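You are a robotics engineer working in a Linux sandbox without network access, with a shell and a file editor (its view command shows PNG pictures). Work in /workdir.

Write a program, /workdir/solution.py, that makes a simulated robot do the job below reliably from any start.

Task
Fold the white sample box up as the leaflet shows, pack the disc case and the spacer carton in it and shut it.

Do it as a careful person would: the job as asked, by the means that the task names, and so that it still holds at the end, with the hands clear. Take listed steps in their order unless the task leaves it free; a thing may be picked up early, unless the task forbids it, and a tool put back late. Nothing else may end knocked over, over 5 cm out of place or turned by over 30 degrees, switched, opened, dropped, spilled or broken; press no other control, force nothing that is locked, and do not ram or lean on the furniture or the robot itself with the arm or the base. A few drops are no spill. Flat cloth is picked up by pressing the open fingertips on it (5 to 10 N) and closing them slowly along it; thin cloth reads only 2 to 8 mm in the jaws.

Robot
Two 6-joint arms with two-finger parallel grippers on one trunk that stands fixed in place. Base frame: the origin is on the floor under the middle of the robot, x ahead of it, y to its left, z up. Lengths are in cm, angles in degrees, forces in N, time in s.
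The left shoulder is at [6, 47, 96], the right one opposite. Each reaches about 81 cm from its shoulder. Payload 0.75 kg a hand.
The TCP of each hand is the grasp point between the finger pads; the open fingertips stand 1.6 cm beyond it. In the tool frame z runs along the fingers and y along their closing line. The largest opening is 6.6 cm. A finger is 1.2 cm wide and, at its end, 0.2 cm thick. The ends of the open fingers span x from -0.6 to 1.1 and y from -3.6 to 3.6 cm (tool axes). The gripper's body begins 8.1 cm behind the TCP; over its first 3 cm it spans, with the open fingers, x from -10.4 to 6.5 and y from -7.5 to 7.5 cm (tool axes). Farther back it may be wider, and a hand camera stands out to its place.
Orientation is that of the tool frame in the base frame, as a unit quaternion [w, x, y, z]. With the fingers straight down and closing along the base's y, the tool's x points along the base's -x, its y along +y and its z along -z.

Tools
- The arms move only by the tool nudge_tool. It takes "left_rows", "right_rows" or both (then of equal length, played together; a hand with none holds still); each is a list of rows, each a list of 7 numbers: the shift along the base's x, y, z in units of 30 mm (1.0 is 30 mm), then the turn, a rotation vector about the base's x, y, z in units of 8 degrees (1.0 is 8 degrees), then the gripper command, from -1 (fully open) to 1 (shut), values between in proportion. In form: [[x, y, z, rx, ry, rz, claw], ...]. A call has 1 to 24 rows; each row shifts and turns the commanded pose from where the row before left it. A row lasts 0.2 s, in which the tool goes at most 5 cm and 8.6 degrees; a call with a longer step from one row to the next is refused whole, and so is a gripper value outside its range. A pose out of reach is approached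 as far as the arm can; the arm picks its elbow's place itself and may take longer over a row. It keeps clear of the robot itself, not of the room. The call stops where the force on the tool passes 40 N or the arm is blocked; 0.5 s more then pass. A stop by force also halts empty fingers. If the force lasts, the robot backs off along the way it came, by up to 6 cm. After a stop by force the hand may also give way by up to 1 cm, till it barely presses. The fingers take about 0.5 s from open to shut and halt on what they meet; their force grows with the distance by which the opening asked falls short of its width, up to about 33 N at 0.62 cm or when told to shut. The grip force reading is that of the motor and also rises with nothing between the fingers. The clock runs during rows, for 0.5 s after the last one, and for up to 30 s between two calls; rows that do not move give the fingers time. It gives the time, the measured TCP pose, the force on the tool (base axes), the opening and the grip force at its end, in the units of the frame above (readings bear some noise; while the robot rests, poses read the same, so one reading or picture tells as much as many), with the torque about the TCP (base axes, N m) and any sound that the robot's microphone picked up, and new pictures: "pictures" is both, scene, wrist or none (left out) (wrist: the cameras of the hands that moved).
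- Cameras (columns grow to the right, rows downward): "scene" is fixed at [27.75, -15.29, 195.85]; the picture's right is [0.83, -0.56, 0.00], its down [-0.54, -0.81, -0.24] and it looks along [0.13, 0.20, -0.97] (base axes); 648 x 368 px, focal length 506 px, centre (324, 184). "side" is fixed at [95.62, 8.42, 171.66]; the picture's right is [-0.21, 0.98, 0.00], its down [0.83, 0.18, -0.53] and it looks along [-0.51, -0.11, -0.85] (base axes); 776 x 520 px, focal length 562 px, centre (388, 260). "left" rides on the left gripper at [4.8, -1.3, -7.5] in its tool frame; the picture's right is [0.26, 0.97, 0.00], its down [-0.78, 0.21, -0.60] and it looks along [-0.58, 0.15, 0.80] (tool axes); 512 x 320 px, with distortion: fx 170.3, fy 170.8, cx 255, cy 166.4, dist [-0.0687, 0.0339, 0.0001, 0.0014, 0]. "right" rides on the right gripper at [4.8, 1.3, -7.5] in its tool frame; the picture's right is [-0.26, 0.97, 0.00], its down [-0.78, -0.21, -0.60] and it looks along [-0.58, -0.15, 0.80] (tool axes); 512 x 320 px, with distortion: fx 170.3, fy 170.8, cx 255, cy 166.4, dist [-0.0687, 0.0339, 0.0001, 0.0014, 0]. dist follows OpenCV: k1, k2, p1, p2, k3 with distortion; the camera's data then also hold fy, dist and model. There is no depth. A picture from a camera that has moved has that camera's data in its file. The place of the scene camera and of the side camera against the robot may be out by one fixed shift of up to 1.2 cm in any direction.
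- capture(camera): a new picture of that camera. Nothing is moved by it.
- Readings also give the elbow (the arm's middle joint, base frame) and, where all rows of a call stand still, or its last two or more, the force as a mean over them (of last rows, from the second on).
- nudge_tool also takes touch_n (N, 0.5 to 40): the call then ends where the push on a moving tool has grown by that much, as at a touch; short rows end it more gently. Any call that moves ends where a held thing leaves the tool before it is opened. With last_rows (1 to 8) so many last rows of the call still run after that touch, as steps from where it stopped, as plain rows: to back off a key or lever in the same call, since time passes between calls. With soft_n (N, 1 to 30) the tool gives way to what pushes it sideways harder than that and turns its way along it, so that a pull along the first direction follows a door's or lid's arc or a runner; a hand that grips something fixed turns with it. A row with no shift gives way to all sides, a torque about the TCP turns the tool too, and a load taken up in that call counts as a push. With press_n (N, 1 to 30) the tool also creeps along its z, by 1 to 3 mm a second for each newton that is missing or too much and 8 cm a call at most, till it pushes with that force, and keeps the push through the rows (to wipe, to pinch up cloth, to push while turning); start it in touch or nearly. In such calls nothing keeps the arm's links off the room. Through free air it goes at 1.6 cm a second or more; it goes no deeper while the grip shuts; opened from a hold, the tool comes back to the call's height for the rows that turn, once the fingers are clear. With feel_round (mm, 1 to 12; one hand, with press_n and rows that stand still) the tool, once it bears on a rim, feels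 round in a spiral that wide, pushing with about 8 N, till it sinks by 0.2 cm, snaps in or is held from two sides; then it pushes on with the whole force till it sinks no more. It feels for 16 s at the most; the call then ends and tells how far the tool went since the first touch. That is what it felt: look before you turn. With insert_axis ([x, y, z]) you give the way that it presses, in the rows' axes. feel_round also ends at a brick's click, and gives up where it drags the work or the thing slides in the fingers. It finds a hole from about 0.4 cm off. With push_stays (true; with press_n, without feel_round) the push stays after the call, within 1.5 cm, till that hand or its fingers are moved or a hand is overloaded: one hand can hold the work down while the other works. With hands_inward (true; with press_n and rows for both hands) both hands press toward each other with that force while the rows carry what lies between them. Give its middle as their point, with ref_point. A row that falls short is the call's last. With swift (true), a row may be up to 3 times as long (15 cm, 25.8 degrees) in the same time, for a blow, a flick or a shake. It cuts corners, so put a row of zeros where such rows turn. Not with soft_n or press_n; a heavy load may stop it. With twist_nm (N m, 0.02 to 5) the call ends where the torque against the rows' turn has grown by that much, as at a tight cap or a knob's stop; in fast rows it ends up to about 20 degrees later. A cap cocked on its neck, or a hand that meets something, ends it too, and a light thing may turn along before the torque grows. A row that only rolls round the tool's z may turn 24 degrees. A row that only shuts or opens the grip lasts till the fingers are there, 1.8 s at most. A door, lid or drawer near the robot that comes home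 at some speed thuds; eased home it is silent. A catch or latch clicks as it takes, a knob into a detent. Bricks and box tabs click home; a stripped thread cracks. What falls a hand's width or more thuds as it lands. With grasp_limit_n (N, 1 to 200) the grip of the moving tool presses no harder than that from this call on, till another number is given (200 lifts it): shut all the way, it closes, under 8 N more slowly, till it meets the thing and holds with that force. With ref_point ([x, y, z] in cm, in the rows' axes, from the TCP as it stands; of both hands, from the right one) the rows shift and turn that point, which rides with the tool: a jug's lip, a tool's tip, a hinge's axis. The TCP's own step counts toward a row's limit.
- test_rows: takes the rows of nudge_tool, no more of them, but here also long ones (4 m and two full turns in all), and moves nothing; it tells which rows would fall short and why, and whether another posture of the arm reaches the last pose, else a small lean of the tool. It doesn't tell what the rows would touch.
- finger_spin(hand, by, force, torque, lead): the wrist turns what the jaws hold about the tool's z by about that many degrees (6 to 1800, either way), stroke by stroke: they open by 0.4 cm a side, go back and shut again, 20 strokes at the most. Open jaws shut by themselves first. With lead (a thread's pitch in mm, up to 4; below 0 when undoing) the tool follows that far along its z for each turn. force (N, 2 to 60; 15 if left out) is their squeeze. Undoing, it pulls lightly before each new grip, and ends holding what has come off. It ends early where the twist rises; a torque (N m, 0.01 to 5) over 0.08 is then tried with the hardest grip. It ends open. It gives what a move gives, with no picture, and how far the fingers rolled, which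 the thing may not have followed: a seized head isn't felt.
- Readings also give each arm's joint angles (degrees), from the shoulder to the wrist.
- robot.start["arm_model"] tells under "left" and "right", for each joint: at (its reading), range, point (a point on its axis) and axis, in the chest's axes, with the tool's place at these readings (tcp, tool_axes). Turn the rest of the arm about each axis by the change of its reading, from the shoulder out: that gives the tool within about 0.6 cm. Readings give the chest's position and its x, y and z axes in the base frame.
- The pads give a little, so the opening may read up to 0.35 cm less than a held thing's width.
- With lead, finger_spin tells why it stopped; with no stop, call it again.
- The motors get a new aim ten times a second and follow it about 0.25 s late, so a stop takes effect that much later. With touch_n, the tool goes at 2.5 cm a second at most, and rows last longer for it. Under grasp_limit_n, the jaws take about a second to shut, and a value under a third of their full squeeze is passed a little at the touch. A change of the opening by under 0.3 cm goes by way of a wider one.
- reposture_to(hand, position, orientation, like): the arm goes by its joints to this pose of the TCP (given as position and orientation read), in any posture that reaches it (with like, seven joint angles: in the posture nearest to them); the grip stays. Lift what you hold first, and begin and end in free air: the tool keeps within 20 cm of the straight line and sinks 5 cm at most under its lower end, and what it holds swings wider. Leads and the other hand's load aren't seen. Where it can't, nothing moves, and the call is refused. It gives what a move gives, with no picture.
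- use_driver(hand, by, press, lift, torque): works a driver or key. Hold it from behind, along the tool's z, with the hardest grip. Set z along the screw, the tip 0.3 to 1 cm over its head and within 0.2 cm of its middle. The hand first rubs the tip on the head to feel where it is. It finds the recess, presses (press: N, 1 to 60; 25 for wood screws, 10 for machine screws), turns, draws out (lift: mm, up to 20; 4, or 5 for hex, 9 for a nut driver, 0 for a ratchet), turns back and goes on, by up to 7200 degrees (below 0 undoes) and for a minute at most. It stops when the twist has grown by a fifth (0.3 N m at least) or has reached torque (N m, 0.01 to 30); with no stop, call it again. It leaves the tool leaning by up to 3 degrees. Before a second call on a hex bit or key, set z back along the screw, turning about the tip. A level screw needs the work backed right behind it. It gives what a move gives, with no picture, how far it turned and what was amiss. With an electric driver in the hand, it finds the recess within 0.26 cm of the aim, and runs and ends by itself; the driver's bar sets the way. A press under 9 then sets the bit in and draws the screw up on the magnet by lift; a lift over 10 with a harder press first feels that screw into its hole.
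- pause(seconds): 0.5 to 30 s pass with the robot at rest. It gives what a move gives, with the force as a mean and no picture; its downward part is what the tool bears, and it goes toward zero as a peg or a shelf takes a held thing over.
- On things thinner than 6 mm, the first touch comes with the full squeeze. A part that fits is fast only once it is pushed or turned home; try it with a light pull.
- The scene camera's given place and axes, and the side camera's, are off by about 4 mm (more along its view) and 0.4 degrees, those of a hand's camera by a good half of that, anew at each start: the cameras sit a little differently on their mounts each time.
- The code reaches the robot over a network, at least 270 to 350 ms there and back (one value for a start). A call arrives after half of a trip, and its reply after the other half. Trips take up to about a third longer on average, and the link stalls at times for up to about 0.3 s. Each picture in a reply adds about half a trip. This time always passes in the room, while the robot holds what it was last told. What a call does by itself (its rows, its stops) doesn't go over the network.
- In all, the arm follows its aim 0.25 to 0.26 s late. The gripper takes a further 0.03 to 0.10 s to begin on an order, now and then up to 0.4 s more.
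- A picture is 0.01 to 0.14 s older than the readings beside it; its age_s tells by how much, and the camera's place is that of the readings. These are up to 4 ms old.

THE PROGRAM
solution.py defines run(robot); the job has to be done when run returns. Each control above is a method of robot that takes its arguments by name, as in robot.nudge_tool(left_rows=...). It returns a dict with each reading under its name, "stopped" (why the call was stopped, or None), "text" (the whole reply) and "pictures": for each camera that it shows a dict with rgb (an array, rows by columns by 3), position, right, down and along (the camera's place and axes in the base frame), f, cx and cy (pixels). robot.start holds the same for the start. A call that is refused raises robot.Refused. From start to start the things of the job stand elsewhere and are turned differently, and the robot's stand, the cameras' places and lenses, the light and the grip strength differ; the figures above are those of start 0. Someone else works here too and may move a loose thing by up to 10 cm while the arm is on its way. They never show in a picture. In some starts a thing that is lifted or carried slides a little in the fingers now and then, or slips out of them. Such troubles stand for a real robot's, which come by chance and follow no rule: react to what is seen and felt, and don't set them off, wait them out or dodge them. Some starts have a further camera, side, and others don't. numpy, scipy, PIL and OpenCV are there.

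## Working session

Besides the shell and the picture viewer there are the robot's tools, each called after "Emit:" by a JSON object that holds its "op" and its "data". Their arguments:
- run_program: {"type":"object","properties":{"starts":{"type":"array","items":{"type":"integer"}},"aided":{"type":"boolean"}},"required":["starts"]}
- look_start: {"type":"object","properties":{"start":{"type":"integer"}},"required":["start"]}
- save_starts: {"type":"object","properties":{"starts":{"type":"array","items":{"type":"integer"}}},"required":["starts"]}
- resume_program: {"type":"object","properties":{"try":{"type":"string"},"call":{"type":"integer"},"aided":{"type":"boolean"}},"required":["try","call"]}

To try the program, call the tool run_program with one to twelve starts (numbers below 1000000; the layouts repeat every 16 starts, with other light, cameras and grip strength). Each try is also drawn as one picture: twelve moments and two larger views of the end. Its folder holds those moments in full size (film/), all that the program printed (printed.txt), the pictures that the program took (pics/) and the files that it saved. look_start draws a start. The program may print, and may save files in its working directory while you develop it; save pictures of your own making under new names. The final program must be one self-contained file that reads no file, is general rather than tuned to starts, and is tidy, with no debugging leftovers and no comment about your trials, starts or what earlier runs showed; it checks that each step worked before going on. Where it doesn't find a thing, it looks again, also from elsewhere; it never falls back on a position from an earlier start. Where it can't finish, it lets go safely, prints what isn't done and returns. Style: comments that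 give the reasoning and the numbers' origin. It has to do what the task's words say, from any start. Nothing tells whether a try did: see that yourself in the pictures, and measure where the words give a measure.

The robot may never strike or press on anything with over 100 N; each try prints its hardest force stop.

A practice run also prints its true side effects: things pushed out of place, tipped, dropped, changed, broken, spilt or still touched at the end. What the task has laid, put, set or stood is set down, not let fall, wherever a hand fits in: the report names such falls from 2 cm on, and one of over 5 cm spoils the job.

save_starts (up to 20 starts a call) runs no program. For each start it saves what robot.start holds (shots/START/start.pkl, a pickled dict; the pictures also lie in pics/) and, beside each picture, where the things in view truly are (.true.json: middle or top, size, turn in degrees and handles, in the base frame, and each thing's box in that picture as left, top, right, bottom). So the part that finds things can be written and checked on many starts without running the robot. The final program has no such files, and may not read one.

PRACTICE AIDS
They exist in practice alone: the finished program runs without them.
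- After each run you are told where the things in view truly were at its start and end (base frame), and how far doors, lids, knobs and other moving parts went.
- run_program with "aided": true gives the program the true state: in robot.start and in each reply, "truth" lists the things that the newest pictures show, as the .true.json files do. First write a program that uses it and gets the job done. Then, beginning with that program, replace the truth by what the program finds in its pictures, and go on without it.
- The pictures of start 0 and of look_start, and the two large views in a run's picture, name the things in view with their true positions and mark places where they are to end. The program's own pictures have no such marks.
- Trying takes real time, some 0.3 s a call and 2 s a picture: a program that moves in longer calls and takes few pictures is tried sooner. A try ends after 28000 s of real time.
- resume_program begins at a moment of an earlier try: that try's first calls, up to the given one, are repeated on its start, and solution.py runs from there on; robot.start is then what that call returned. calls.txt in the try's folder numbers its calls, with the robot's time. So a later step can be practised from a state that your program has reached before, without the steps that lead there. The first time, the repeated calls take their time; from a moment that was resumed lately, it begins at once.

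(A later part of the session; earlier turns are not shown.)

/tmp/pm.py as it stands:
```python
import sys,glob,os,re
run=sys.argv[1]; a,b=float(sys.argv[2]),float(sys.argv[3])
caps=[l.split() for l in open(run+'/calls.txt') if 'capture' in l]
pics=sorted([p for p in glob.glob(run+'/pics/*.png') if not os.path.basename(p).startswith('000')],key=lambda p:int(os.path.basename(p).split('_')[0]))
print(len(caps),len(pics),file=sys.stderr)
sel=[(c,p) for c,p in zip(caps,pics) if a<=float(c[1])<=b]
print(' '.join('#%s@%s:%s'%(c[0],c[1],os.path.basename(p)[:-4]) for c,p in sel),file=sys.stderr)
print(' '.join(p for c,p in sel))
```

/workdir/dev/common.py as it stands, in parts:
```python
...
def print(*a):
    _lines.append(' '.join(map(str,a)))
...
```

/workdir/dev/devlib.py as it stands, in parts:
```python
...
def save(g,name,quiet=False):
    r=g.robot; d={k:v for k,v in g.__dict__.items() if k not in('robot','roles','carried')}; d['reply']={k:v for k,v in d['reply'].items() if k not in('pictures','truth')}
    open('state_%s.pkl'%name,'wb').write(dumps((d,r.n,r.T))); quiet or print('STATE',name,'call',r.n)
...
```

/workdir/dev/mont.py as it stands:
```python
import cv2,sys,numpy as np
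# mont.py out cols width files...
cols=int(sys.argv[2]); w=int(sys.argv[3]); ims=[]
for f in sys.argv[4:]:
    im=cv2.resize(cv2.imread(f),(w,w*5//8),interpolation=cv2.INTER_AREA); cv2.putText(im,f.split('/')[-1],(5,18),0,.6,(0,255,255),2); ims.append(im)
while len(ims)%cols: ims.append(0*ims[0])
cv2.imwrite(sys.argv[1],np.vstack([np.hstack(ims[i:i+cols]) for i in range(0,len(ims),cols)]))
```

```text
truly, at the start (base frame, cm): white sample box middle [38.2, -2.6, 74.1], turned -1.0 degrees; disc case middle [33.4, -30.8, 75.1], turned -81.0 degrees; white sample box inside top [38.2, -2.4, 74.3], turned -1.0 degrees; spacer carton middle [51.9, -30.3, 75.1], turned -156.0 degrees; white sample box back wall middle [38.3, 9.2, 74.1], turned to -0.0 degrees (shut 90.0, open 0.0); white sample box left back ear middle [26.6, 9.2, 74.1], turned to 0.0 degrees (shut 90.0, open 0.0); white sample box left side middle [26.5, -2.4, 74.1], turned to 0.0 degrees (shut 90.0, open 0.0); white sample box inner wall middle [38.0, -20.0, 74.1], turned to -0.0 degrees (shut 90.0, open 0.0); white sample box right back ear middle [50.0, 9.0, 74.1], turned to 0.0 degrees (shut 90.0, open 0.0); white sample box right side middle [49.9, -2.7, 74.1], turned to 0.0 degrees (shut 90.0, open 0.0); white sample box lid middle [38.4, 20.4, 74.1], turned to 0.0 degrees (shut 90.0, open 0.0); white sample box wall top middle [38.0, -17.2, 74.1], turned to -0.0 degrees (shut 90.0, open 0.0); white sample box front wall middle [38.0, -14.3, 74.1], turned to -0.0 degrees (shut 90.0, open 0.0); white sample box left lid wing middle [27.7, 20.8, 74.1], turned to 0.0 degrees (shut 90.0, open 0.0); white sample box left front ear middle [26.3, -14.2, 74.1], turned to -0.0 degrees (shut 90.0,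 open 0.0); white sample box right front ear middle [49.7, -14.4, 74.1], turned to -0.0 degrees (shut 90.0, open 0.0)
truly, at the end (base frame, cm): white sample box middle [39.6, -2.5, 74.1], turned -2.0 degrees; disc case middle [39.4, 1.5, 75.4], turned -3.0 degrees; white sample box inside top [39.6, -2.3, 74.3], turned -2.0 degrees; spacer carton middle [39.4, -5.4, 75.4], turned 177.0 degrees; white sample box wall top middle [39.2, -11.3, 79.3], turned to 88.5 degrees (shut 90.0, open 0.0); white sample box left front ear middle [33.0, -11.0, 76.7], turned to 89.6 degrees (shut 90.0, open 0.0); white sample box front wall middle [39.2, -11.6, 76.7], turned to 89.4 degrees (shut 90.0, open 0.0); white sample box inner wall middle [39.2, -10.9, 76.8], turned to 90.7 degrees (shut 90.0, open 0.0); white sample box lid flap middle [39.2, -10.5, 76.8], turned to 86.4 degrees (shut 90.0, open 0.0); white sample box left back ear middle [33.7, 6.6, 76.7], turned to 89.5 degrees (shut 90.0, open 0.0)
truly, parts that move: white sample box back wall turns from 90 (shut) to 0 (open) degrees: -0 at the start, -1.8 to 90.5 on the way, 87.6 at the end; white sample box left back ear turns from 90 (shut) to 0 (open) degrees: 0 at the start, -71.8 to 154.9 on the way, 89.5 at the end; white sample box left side turns from 90 (shut) to 0 (open) degrees: 0 at the start, 0 to 160.3 on the way, 90.5 at the end; white sample box inner wall turns from 90 (shut) to 0 (open) degrees: -0 at the start, -0.1 to 154.9 on the way, 90.7 at the end; white sample box right back ear turns from 90 (shut) to 0 (open) degrees: 0 at the start, -76.3 to 159.6 on the way, 89.5 at the end; white sample box right side turns from 90 (shut) to 0 (open) degrees: 0 at the start, 0 to 161.7 on the way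, 90.5 at the end; white sample box lid turns from 90 (shut) to 0 (open) degrees: 0 at the start, -0.9 to 94.5 on the way, 93.4 at the end; white sample box wall top turns from 90 (shut) to 0 (open) degrees: -0 at the start, -0.2 to 91.3 on the way, 88.5 at the end

start 230: the program ran to its end; ended at 2461 s after 1204 calls; force stops 0; side effects: none; picture: runs/105_start230/film.png
truly, at the start (base frame, cm): white sample box middle [32.9, 11.7, 74.1], turned 30.0 degrees; disc case middle [50.7, -14.5, 75.1], turned 130.0 degrees; white sample box inside top [32.9, 11.9, 74.3], turned 30.0 degrees; spacer carton middle [61.1, -4.0, 75.1], turned 173.0 degrees; leaflet middle [57.9, 29.7, 87.3], turned -45.0 degrees; white sample box right back ear middle [37.2, 27.7, 74.1], turned to 0.0 degrees (shut 90.0, open 0.0); white sample box right side middle [43.1, 17.6, 74.1], turned to 0.0 degrees (shut 90.0, open 0.0); white sample box back wall middle [27.1, 21.9, 74.1], turned to -0.0 degrees (shut 90.0, open 0.0); white sample box right lid wing middle [30.5, 37.2, 74.1], turned to 0.0 degrees (shut 90.0, open 0.0); white sample box right front ear middle [49.0, 7.4, 74.1], turned to -0.0 degrees (shut 90.0, open 0.0); white sample box lid middle [21.5, 31.6, 74.1], turned to 0.0 degrees (shut 90.0, open 0.0); white sample box front wall middle [38.8, 1.6, 74.1], turned to -0.0 degrees (shut 90.0, open 0.0); white sample box left back ear middle [17.0, 16.0, 74.1], turned to 0.0 degrees (shut 90.0, open 0.0); white sample box wall top middle [40.3, -0.9, 74.1], turned to -0.0 degrees (shut 90.0, open 0.0); white sample box left side middle [22.8, 5.9, 74.1], turned to 0.0 degrees (shut 90.0, open 0.0); white sample box inner wall middle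 [41.7, -3.4, 74.1], turned to -0.0 degrees (shut 90.0, open 0.0)
truly, at the end (base frame, cm): white sample box middle [33.6, -1.8, 74.1], turned 9.0 degrees; disc case middle [32.9, 2.1, 75.4], turned 10.0 degrees; white sample box inside top [33.6, -1.6, 74.3], turned 9.0 degrees; spacer carton middle [34.1, -4.7, 75.4], turned 9.0 degrees; white sample box wall top middle [35.0, -10.5, 79.2], turned to 91.1 degrees (shut 90.0, open 0.0); leaflet middle [57.9, 29.7, 87.3], turned -45.0 degrees; white sample box left front ear middle [28.8, -11.4, 76.7], turned to 89.6 degrees (shut 90.0, open 0.0); white sample box front wall middle [35.0, -10.8, 76.7], turned to 89.4 degrees (shut 90.0, open 0.0); white sample box inner wall middle [34.9, -10.1, 76.7], turned to 88.1 degrees (shut 90.0, open 0.0); white sample box lid flap middle [34.9, -9.7, 76.5], turned to 85.3 degrees (shut 90.0, open 0.0); white sample box right front ear middle [41.2, -9.6, 76.7], turned to 89.6 degrees (shut 90.0, open 0.0); white sample box back wall middle [32.2, 7.4, 76.7], turned to 87.7 degrees (shut 90.0, open 0.0); white sample box left back ear middle [26.1, 6.0, 76.7], turned to 89.5 degrees (shut 90.0, open 0.0); white sample box right back ear middle [38.5, 7.9, 76.7], turned to 89.5 degrees (shut 90.0, open 0.0)
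truly, parts that move: white sample box right back ear turns from 90 (shut) to 0 (open) degrees: 0 at the start, -76.6 to 151.3 on the way, 89.5 at the end; white sample box right side turns from 90 (shut) to 0 (open) degrees: 0 at the start, 0 to 161.9 on the way, 89.6 at the end; white sample box back wall turns from 90 (shut) to 0 (open) degrees: -0 at the start, -1 to 90.5 on the way, 87.7 at the end; white sample box right lid wing turns from 90 (shut) to 0 (open) degrees: 0 at the start, 0 to 162.9 on the way, 90.3 at the end; white sample box right front ear turns from 90 (shut) to 0 (open) degrees: -0 at the start, -76.2 to 159.4 on the way, 89.6 at the end; white sample box lid turns from 90 (shut) to 0 (open) degrees: 0 at the start, -1.2 to 94.5 on the way, 94.5 at the end; white sample box front wall turns from 90 (shut) to 0 (open) degrees: -0 at the start, -0.3 to 90.6 on the way, 89.4 at the end; white sample box left back ear turns from 90 (shut) to 0 (open) degrees: 0 at the start, -76.9 to 154.9 on the way, 89.5 at the end

start 234: the program ran to its end; ended at 2539 s after 1178 calls; force stops 2, the hardest at 40 N; side effects: none; picture: runs/105_start234/film.png
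truly, at the start (base frame, cm): white sample box middle [38.2, 12.2, 74.1], turned 64.0 degrees; disc case middle [54.4, -17.8, 75.1], turned 141.0 degrees; white sample box inside top [38.1, 12.3, 74.3], turned 64.0 degrees; spacer carton middle [65.3, -11.7, 75.1], turned -88.0 degrees; white sample box back wall middle [27.6, 17.3, 74.1], turned to -0.0 degrees (shut 90.0, open 0.0); white sample box right back ear middle [32.8, 27.8, 74.1], turned to 0.0 degrees (shut 90.0, open 0.0); white sample box left back ear middle [22.6, 6.7, 74.1], turned to 0.0 degrees (shut 90.0, open 0.0); white sample box right side middle [43.3, 22.7, 74.1], turned to 0.0 degrees (shut 90.0, open 0.0); white sample box left side middle [33.1, 1.6, 74.1], turned to 0.0 degrees (shut 90.0, open 0.0); white sample box lid middle [17.6, 22.1, 74.1], turned to 0.0 degrees (shut 90.0, open 0.0); white sample box right lid wing middle [21.9, 31.9, 74.1], turned to 0.0 degrees (shut 90.0, open 0.0); white sample box left lid wing middle [12.6, 12.6, 74.1], turned to 0.0 degrees (shut 90.0, open 0.0); white sample box front wall middle [48.8, 7.1, 74.1], turned to -0.0 degrees (shut 90.0, open 0.0); white sample box wall top middle [51.4, 5.8, 74.1], turned to -0.0 degrees (shut 90.0, open 0.0); white sample box right front ear middle [53.9, 17.6, 74.1], turned to -0.0 degrees (shut 90.0, open 0.0); white sample box left front ear middle [43.7, -3.5, 74.1], turned to -0.0 degrees (shut 90.0, open 0.0)
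truly, at the end (base frame, cm): white sample box middle [43.6, -5.2, 74.1], turned 14.0 degrees; disc case middle [42.5, -1.1, 75.4], turned -168.0 degrees; white sample box inside top [43.6, -5.1, 74.3], turned 14.0 degrees; spacer carton middle [44.3, -8.0, 75.4], turned -167.0 degrees; leaflet middle [55.8, 42.2, 87.3], turned -49.0 degrees; white sample box wall top middle [45.7, -13.8, 79.2], turned to 90.8 degrees (shut 90.0, open 0.0); white sample box front wall middle [45.8, -14.1, 76.7], turned to 89.5 degrees (shut 90.0, open 0.0); white sample box inner wall middle [45.6, -13.5, 76.7], turned to 88.4 degrees (shut 90.0, open 0.0); white sample box lid flap middle [45.5, -13.0, 77.0], turned to 86.7 degrees (shut 90.0, open 0.0); white sample box left side middle [34.7, -7.4, 76.7], turned to 90.5 degrees (shut 90.0, open 0.0); white sample box left lid wing middle [35.0, -6.9, 77.2], turned to 89.3 degrees (shut 90.0, open 0.0)
truly, parts that move: white sample box back wall turns from 90 (shut) to 0 (open) degrees: -0 at the start, -2 to 90.5 on the way, 87.6 at the end; white sample box right back ear turns from 90 (shut) to 0 (open) degrees: 0 at the start, -78.4 to 158.5 on the way, 89.5 at the end; white sample box left back ear turns from 90 (shut) to 0 (open) degrees: 0 at the start, -74.5 to 157.7 on the way, 89.6 at the end; white sample box right side turns from 90 (shut) to 0 (open) degrees: 0 at the start, 0 to 162.3 on the way, 91.3 at the end; white sample box left side turns from 90 (shut) to 0 (open) degrees: 0 at the start, 0 to 161.3 on the way, 90.5 at the end; white sample box lid turns from 90 (shut) to 0 (open) degrees: 0 at the start, -1 to 94.5 on the way, 93 at the end; white sample box right lid wing turns from 90 (shut) to 0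 (open) degrees: 0 at the start, 0 to 162.3 on the way, 97 at the end; white sample box left lid wing turns from 90 (shut) to 0 (open) degrees: 0 at the start, 0 to 160 on the way, 89.3 at the end
Stopped at 2290 s: stopped in row 5 (right hand): the held thing left the tool; the commanded pose is now the measured one
```

```bash
cd /workdir; cmp solution.py bak/final_3.py && echo same; ls runs | tail -15; python3 - <<'E'
from PIL import Image, ImageDraw
import glob
fs=sorted(glob.glob('runs/105_start*/film.png'))
print(fs, Image.open(fs[0]).size)
W,H=400,250
M=Image.new('RGB',(W*4,H*3))
for i,f in enumerate(fs):
    im=Image.open(f).convert('RGB').crop((960,400,1280,600)).resize((W,H))
    ImageDraw.Draw(im).text((5,20),f.split('/')[1],fill=(255,255,0))
    M.paste(im,((i%4)*W,(i//4)*H))
M.save('/tmp/end105.png')
E
```

```text
same
103_start202
103_start210
104_start11
105_start220
105_start221
105_start222
105_start223
105_start224
105_start225
105_start226
105_start227
105_start228
105_start229
105_start230
105_start234
['runs/105_start220/film.png', 'runs/105_start221/film.png', 'runs/105_start222/film.png', 'runs/105_start223/film.png', 'runs/105_start224/film.png', 'runs/105_start225/film.png', 'runs/105_start226/film.png', 'runs/105_start227/film.png', 'runs/105_start228/film.png', 'runs/105_start229/film.png', 'runs/105_start230/film.png', 'runs/105_start234/film.png'] (1280, 1000)
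```

View /tmp/end105.png

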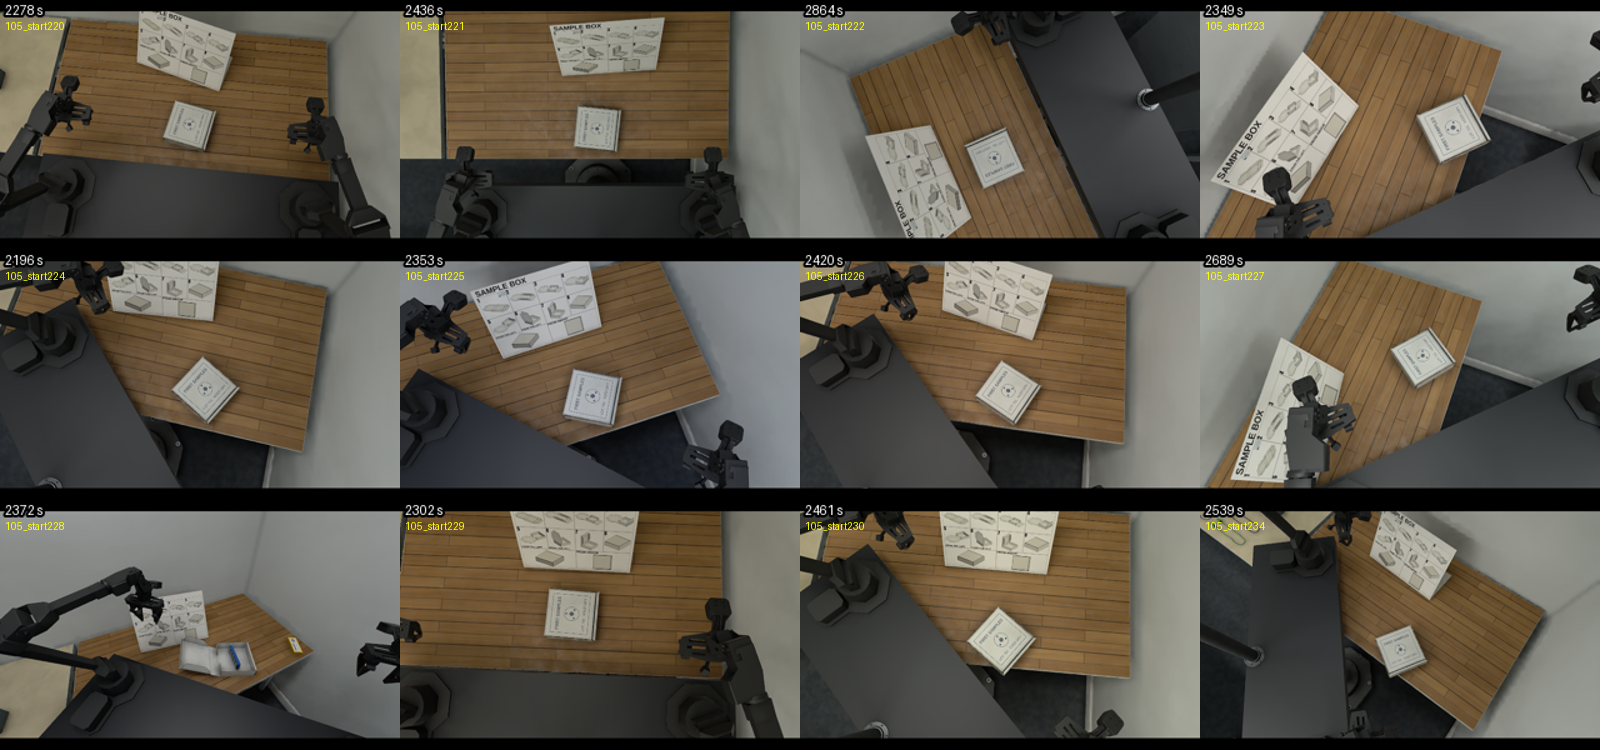

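View /workdir/runs/105_start228/film.png

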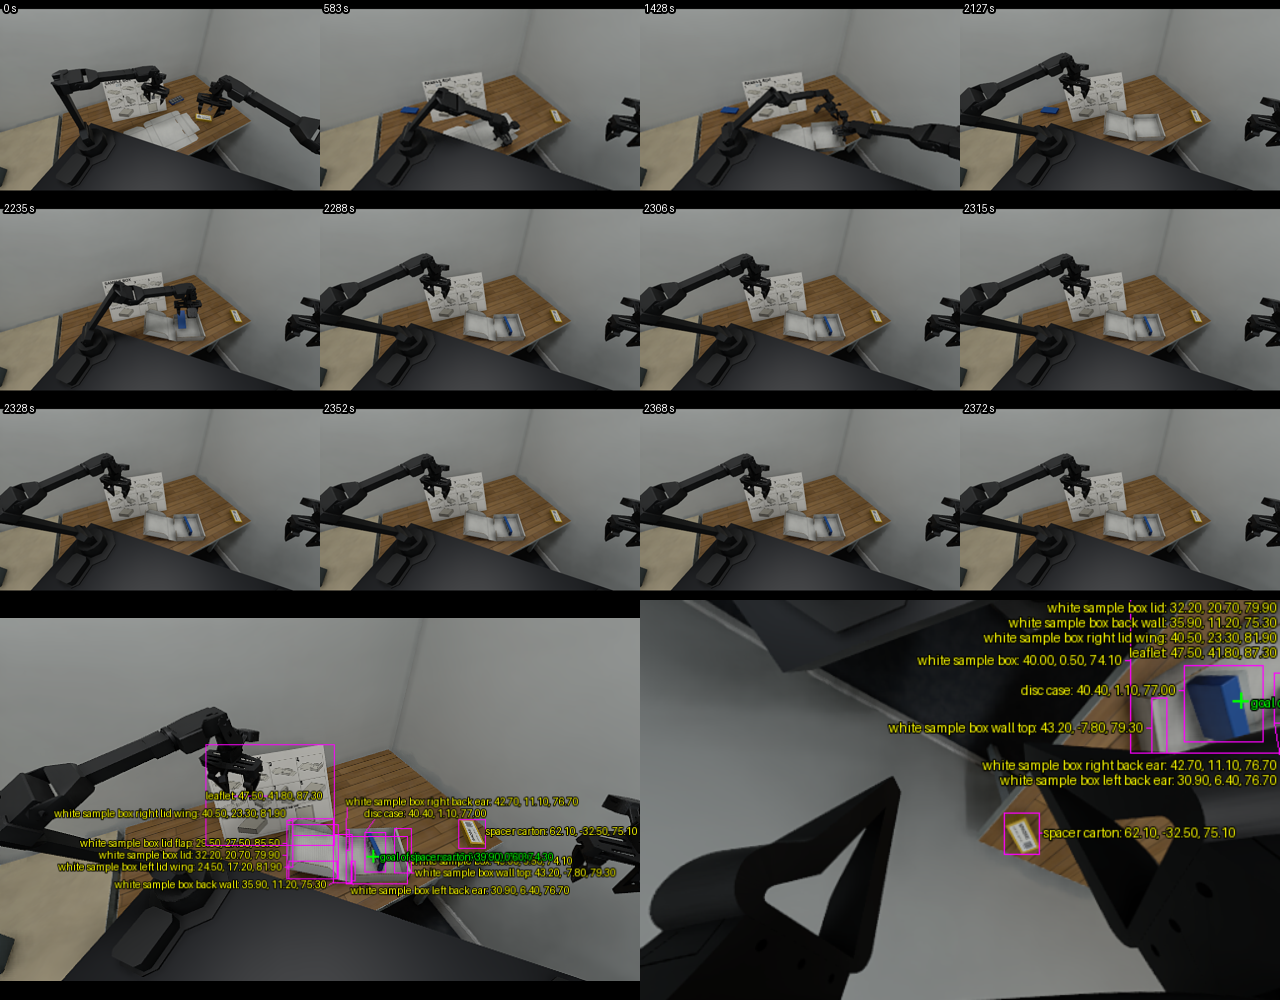

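```bash
cd /workdir; cat runs/105_start228/printed.txt | tail -40; echo ----; awk 'NR>0' runs/105_start228/calls.txt | awk '{print}' | grep -nE " (21[5-9][0-9]|22[0-9][0-9])\.[0-9]" | cut -c1-220 | head -60; python3 dev/mont.py /tmp/m.png 4 400 $(python3 /tmp/pm.py runs/105_start228 2120 2290); python3 /tmp/pm.py runs/105_start228 2120 2290
```

```text
Stopped at 178 s: stopped in row 24 (left hand): the held thing left the tool; the commanded pose is now the measured one
Stopped at 2150 s: the disc case has moved
Stopped at 2231 s: the disc case has moved
Stopped at 2268 s: the disc case is not where it was
Stopped at 2287 s: no hand reaches the disc case
Stopped at 2305 s: no hand reaches the disc case
Stopped at 2324 s: no hand reaches the disc case
Stopped at 2349 s: no hand reaches the disc case
Stopped at 2367 s: no hand reaches the disc case
Not done, because no hand reaches the disc case: disc case, spacer carton, lid
----
1095:1095 2150.0 s nudge_tool
1096:1096 2150.3 s capture
1097:1097 2154.4 s nudge_tool
1098:1098 2154.7 s capture
1099:1099 2160.3 s nudge_tool
1100:1100 2160.6 s capture
1101:1101 2165.3 s nudge_tool
1102:1102 2165.6 s capture
1103:1103 2170.5 s nudge_tool
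1104:1104 2170.8 s capture
1105:1105 2171.3 s capture
1106:1106 2173.1 s capture
1107:1107 2174.7 s capture
1108:1108 2183.3 s nudge_tool
1109:1109 2188.3 s nudge_tool
1110:1110 2189.7 s nudge_tool
1111:1111 2190.0 s capture
1112:1112 2191.9 s nudge_tool
1113:1113 2193.3 s nudge_tool
1114:1114 2193.6 s capture
1115:1115 2195.3 s nudge_tool
1116:1116 2197.3 s nudge_tool
1117:1117 2199.9 s nudge_tool
1118:1118 2201.9 s nudge_tool
1119:1119 2208.2 s nudge_tool
1120:1120 2213.4 s nudge_tool
1121:1121 2214.9 s nudge_tool
1122:1122 2216.3 s nudge_tool
1123:1123 2216.6 s capture
1124:1124 2218.2 s nudge_tool
1125:1125 2219.7 s nudge_tool
1126:1126 2219.9 s capture
1127:1127 2221.6 s nudge_tool
1128:1128 2223.0 s nudge_tool
1129:1129 2225.4 s nudge_tool
1130:1130 2227.4 s nudge_tool
1131:1131 2230.6 s nudge_tool
1132:1132 2230.9 s capture
1133:1133 2235.0 s nudge_tool
1134:1134 2235.3 s capture
1135:1135 2241.5 s nudge_tool
1136:1136 2242.9 s nudge_tool
1137:1137 2243.2 s capture
1138:1138 2247.8 s nudge_tool
1139:1139 2248.1 s capture
1140:1140 2252.8 s nudge_tool
1141:1141 2253.1 s capture
1142:1142 2253.6 s capture
1143:1143 2255.4 s capture
1144:1144 2256.9 s capture
1145:1145 2263.8 s nudge_tool
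1146:1146 2265.2 s nudge_tool
1147:1147 2266.6 s nudge_tool
1148:1148 2268.0 s nudge_tool
1149:1149 2268.3 s capture
1150:1150 2272.4 s nudge_tool
1151:1151 2272.7 s capture
1152:1152 2277.5 s nudge_tool
1153:1153 2277.8 s capture
1154:1154 2282.4 s nudge_tool
runs/105_start228/pics/1138_scene.png runs/105_start228/pics/1140_left.png runs/105_start228/pics/1141_scene.png runs/105_start228/pics/1147_left.png runs/105_start228/pics/1149_scene.png runs/105_start228/pics/1151_scene.png runs/105_start228/pics/1153_left.png runs/105_start228/pics/1155_scene.png runs/105_start228/pics/1156_scene.png runs/105_start228/pics/1157_scene.png runs/105_start228/pics/1158_scene.png runs/105_start228/pics/1162_left.png runs/105_start228/pics/1165_left.png runs/105_start228/pics/1174_left.png runs/105_start228/pics/1177_left.png runs/105_start228/pics/1183_left.png runs/105_start228/pics/1185_scene.png runs/105_start228/pics/1188_scene.png runs/105_start228/pics/1190_left.png runs/105_start228/pics/1192_scene.png runs/105_start228/pics/1193_scene.png runs/105_start228/pics/1194_scene.png runs/105_start228/pics/1195_scene.png runs/105_start228/pics/1200_left.png runs/105_start228/pics/1202_scene.png runs/105_start228/pics/1204_scene.png runs/105_start228/pics/1206_left.png runs/105_start228/pics/1208_scene.png runs/105_start228/pics/1209_scene.png runs/105_start228/pics/1210_scene.png258 258
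#1087@2126.5:1138_scene #1089@2131.4:1140_left #1090@2132.4:1141_scene #1096@2150.3:1147_left #1098@2154.7:1149_scene #1100@2160.6:1151_scene #1102@2165.6:1153_left #1104@2170.8:1155_scene #1105@2171.3:1156_scene #1106@2173.1:1157_scene #1107@2174.7:1158_scene #1111@2190.0:1162_left #1114@2193.6:1165_left #1123@2216.6:1174_left #1126@2219.9:1177_left #1132@2230.9:1183_left #1134@2235.3:1185_scene #1137@2243.2:1188_scene #1139@2248.1:1190_left #1141@2253.1:1192_scene #1142@2253.6:1193_scene #1143@2255.4:1194_scene #1144@2256.9:1195_scene #1149@2268.3:1200_left #1151@2272.7:1202_scene #1153@2277.8:1204_scene #1155@2282.7:1206_left #1157@2287.7:1208_scene #1158@2288.2:1209_scene #1159@2290.0:1210_scene
258 258
#1087@2126.5:1138_scene #1089@2131.4:1140_left #1090@2132.4:1141_scene #1096@2150.3:1147_left #1098@2154.7:1149_scene #1100@2160.6:1151_scene #1102@2165.6:1153_left #1104@2170.8:1155_scene #1105@2171.3:1156_scene #1106@2173.1:1157_scene #1107@2174.7:1158_scene #1111@2190.0:1162_left #1114@2193.6:1165_left #1123@2216.6:1174_left #1126@2219.9:1177_left #1132@2230.9:1183_left #1134@2235.3:1185_scene #1137@2243.2:1188_scene #1139@2248.1:1190_left #1141@2253.1:1192_scene #1142@2253.6:1193_scene #1143@2255.4:1194_scene #1144@2256.9:1195_scene #1149@2268.3:1200_left #1151@2272.7:1202_scene #1153@2277.8:1204_scene #1155@2282.7:1206_left #1157@2287.7:1208_scene #1158@2288.2:1209_scene #1159@2290.0:1210_scene
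```

View /tmp/m.png

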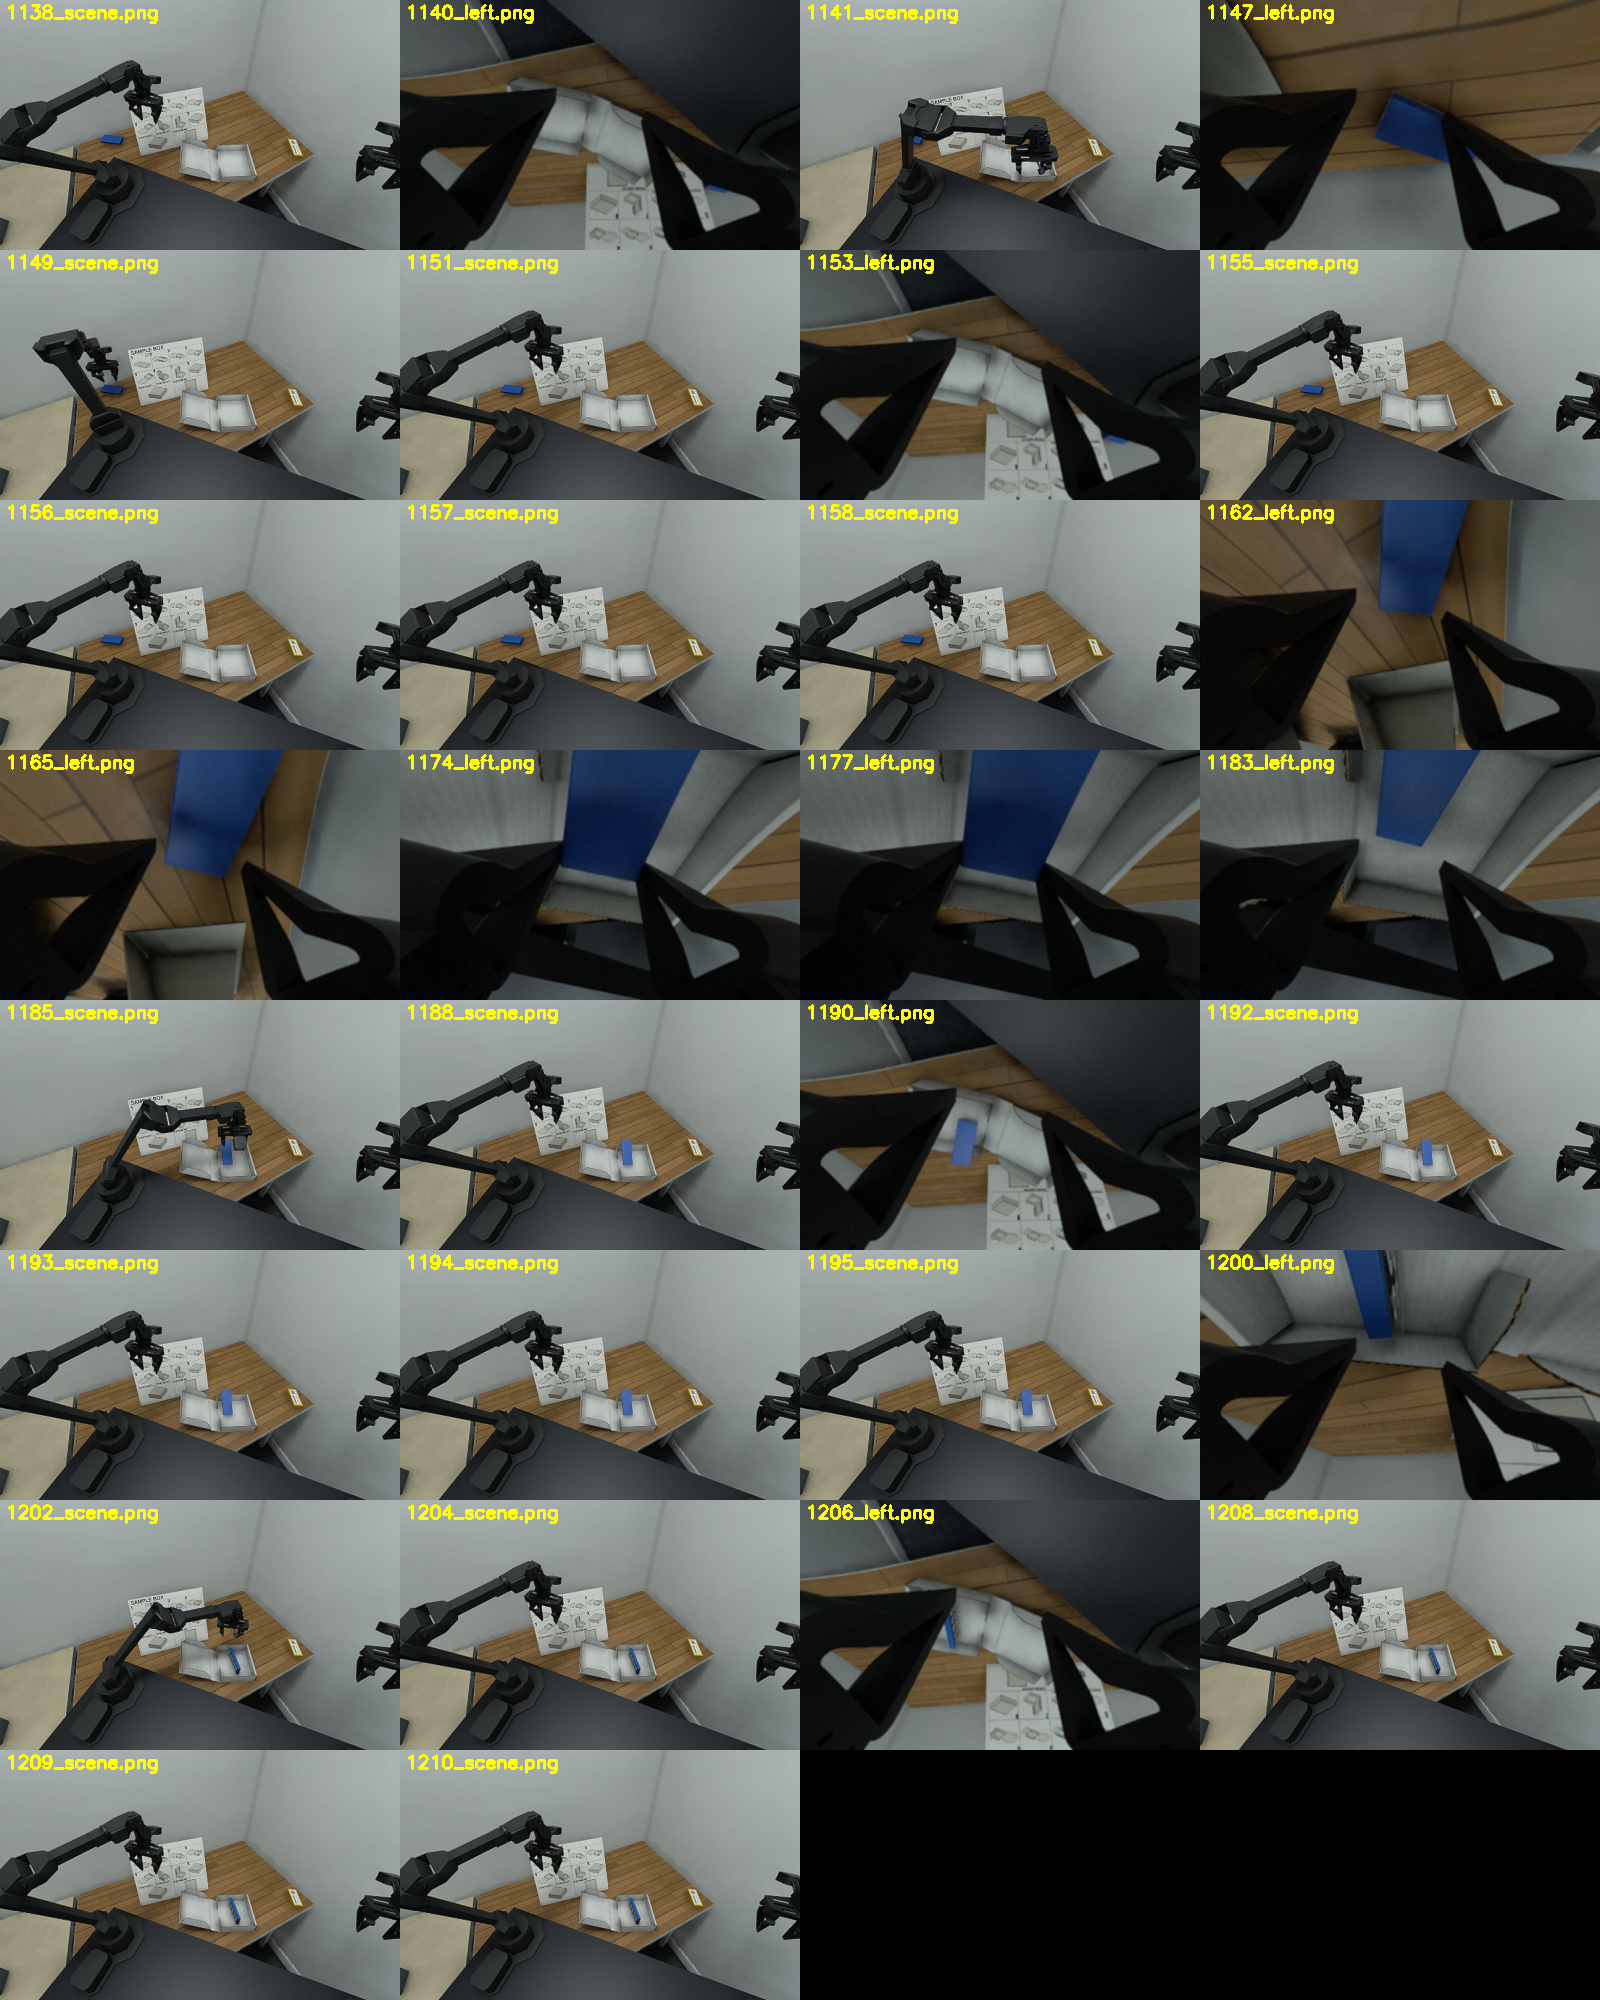

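View /workdir/runs/105_start224/film.png

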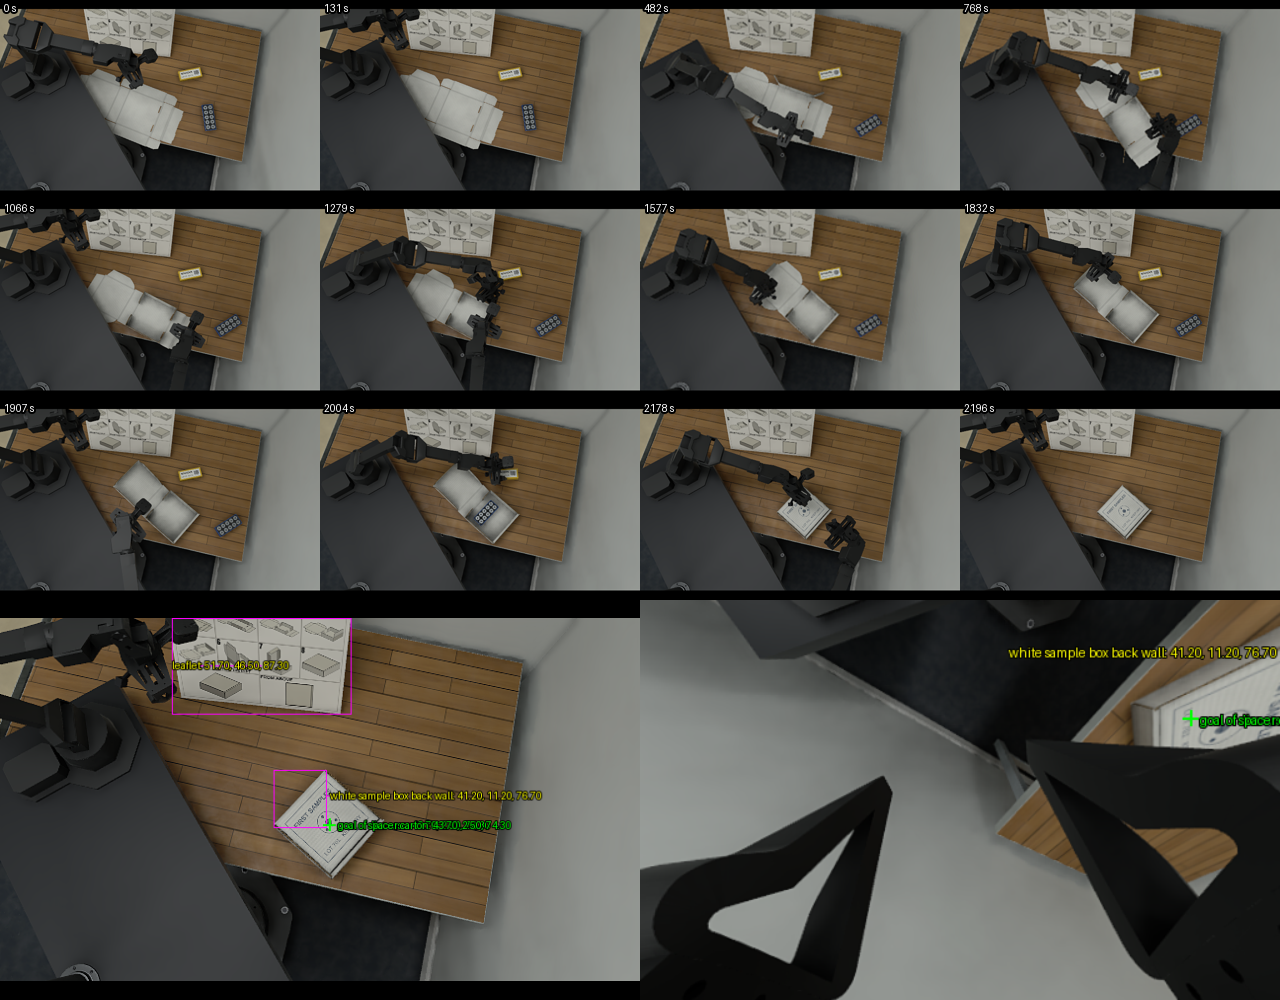

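View /workdir/runs/105_start227/film.png

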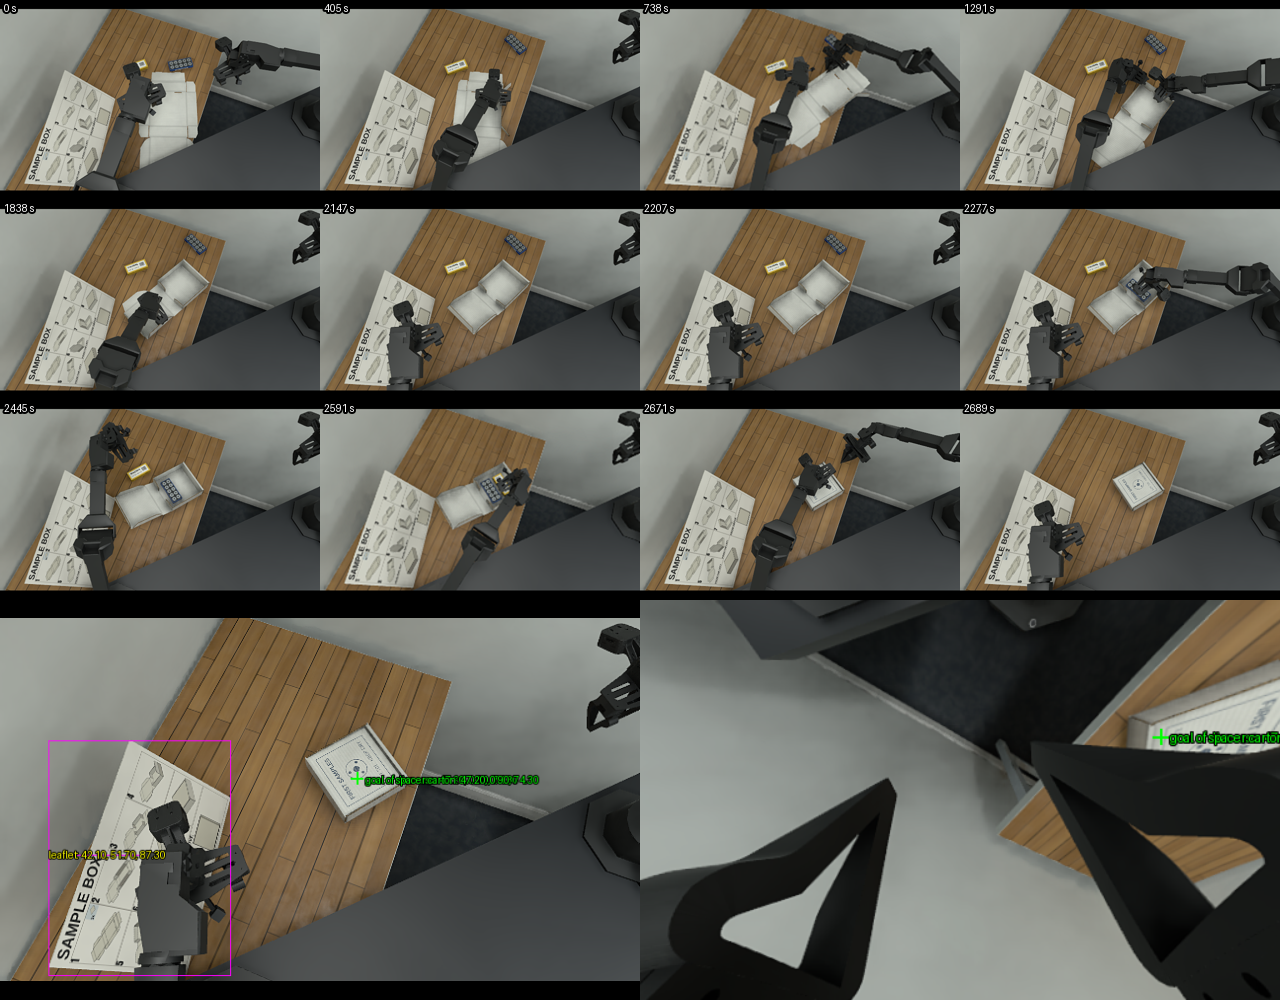

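```bash
cd /workdir; python3 dev/mont.py /tmp/m1.png 4 400 $(python3 /tmp/pm.py runs/105_start228 150 200 2>/dev/null) ; cat /tmp/pm.py; for s in 220 221 222 223 224 225 226 227 229 230 234; do echo $s $(tail -1 runs/105_start$s/calls.txt) ; cat runs/105_start$s/printed.txt; done; T=2196; python3 dev/mont.py /tmp/m2.png 4 400 $(python3 /tmp/pm.py runs/105_start224 2040 2150 2>/dev/null)
```

```text
import sys,glob,os,re
run=sys.argv[1]; a,b=float(sys.argv[2]),float(sys.argv[3])
caps=[l.split() for l in open(run+'/calls.txt') if 'capture' in l]
pics=sorted([p for p in glob.glob(run+'/pics/*.png') if not os.path.basename(p).startswith('000')],key=lambda p:int(os.path.basename(p).split('_')[0]))
print(len(caps),len(pics),file=sys.stderr)
sel=[(c,p) for c,p in zip(caps,pics) if a<=float(c[1])<=b]
print(' '.join('#%s@%s:%s'%(c[0],c[1],os.path.basename(p)[:-4]) for c,p in sel),file=sys.stderr)
print(' '.join(p for c,p in sel))
220 1126 2277.5 s capture
Stopped at 291 s: no hand reaches the right side
221 1226 2436.0 s capture
222 1452 2864.0 s capture
Stopped at 2703 s: the spacer carton has moved
223 1111 2348.3 s capture
224 1067 2196.0 s capture
225 1145 2352.8 s capture
226 1206 2419.2 s capture
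227 1394 2688.9 s capture
Stopped at 2187 s: the fingers missed the disc case
Stopped at 2439 s: stopped in row 9 (left hand): the held thing left the tool; the commanded pose is now the measured one
229 1090 2301.2 s capture
230 1204 2460.8 s capture
234 1178 2539.0 s capture
Stopped at 2290 s: stopped in row 5 (right hand): the held thing left the tool; the commanded pose is now the measured one
```

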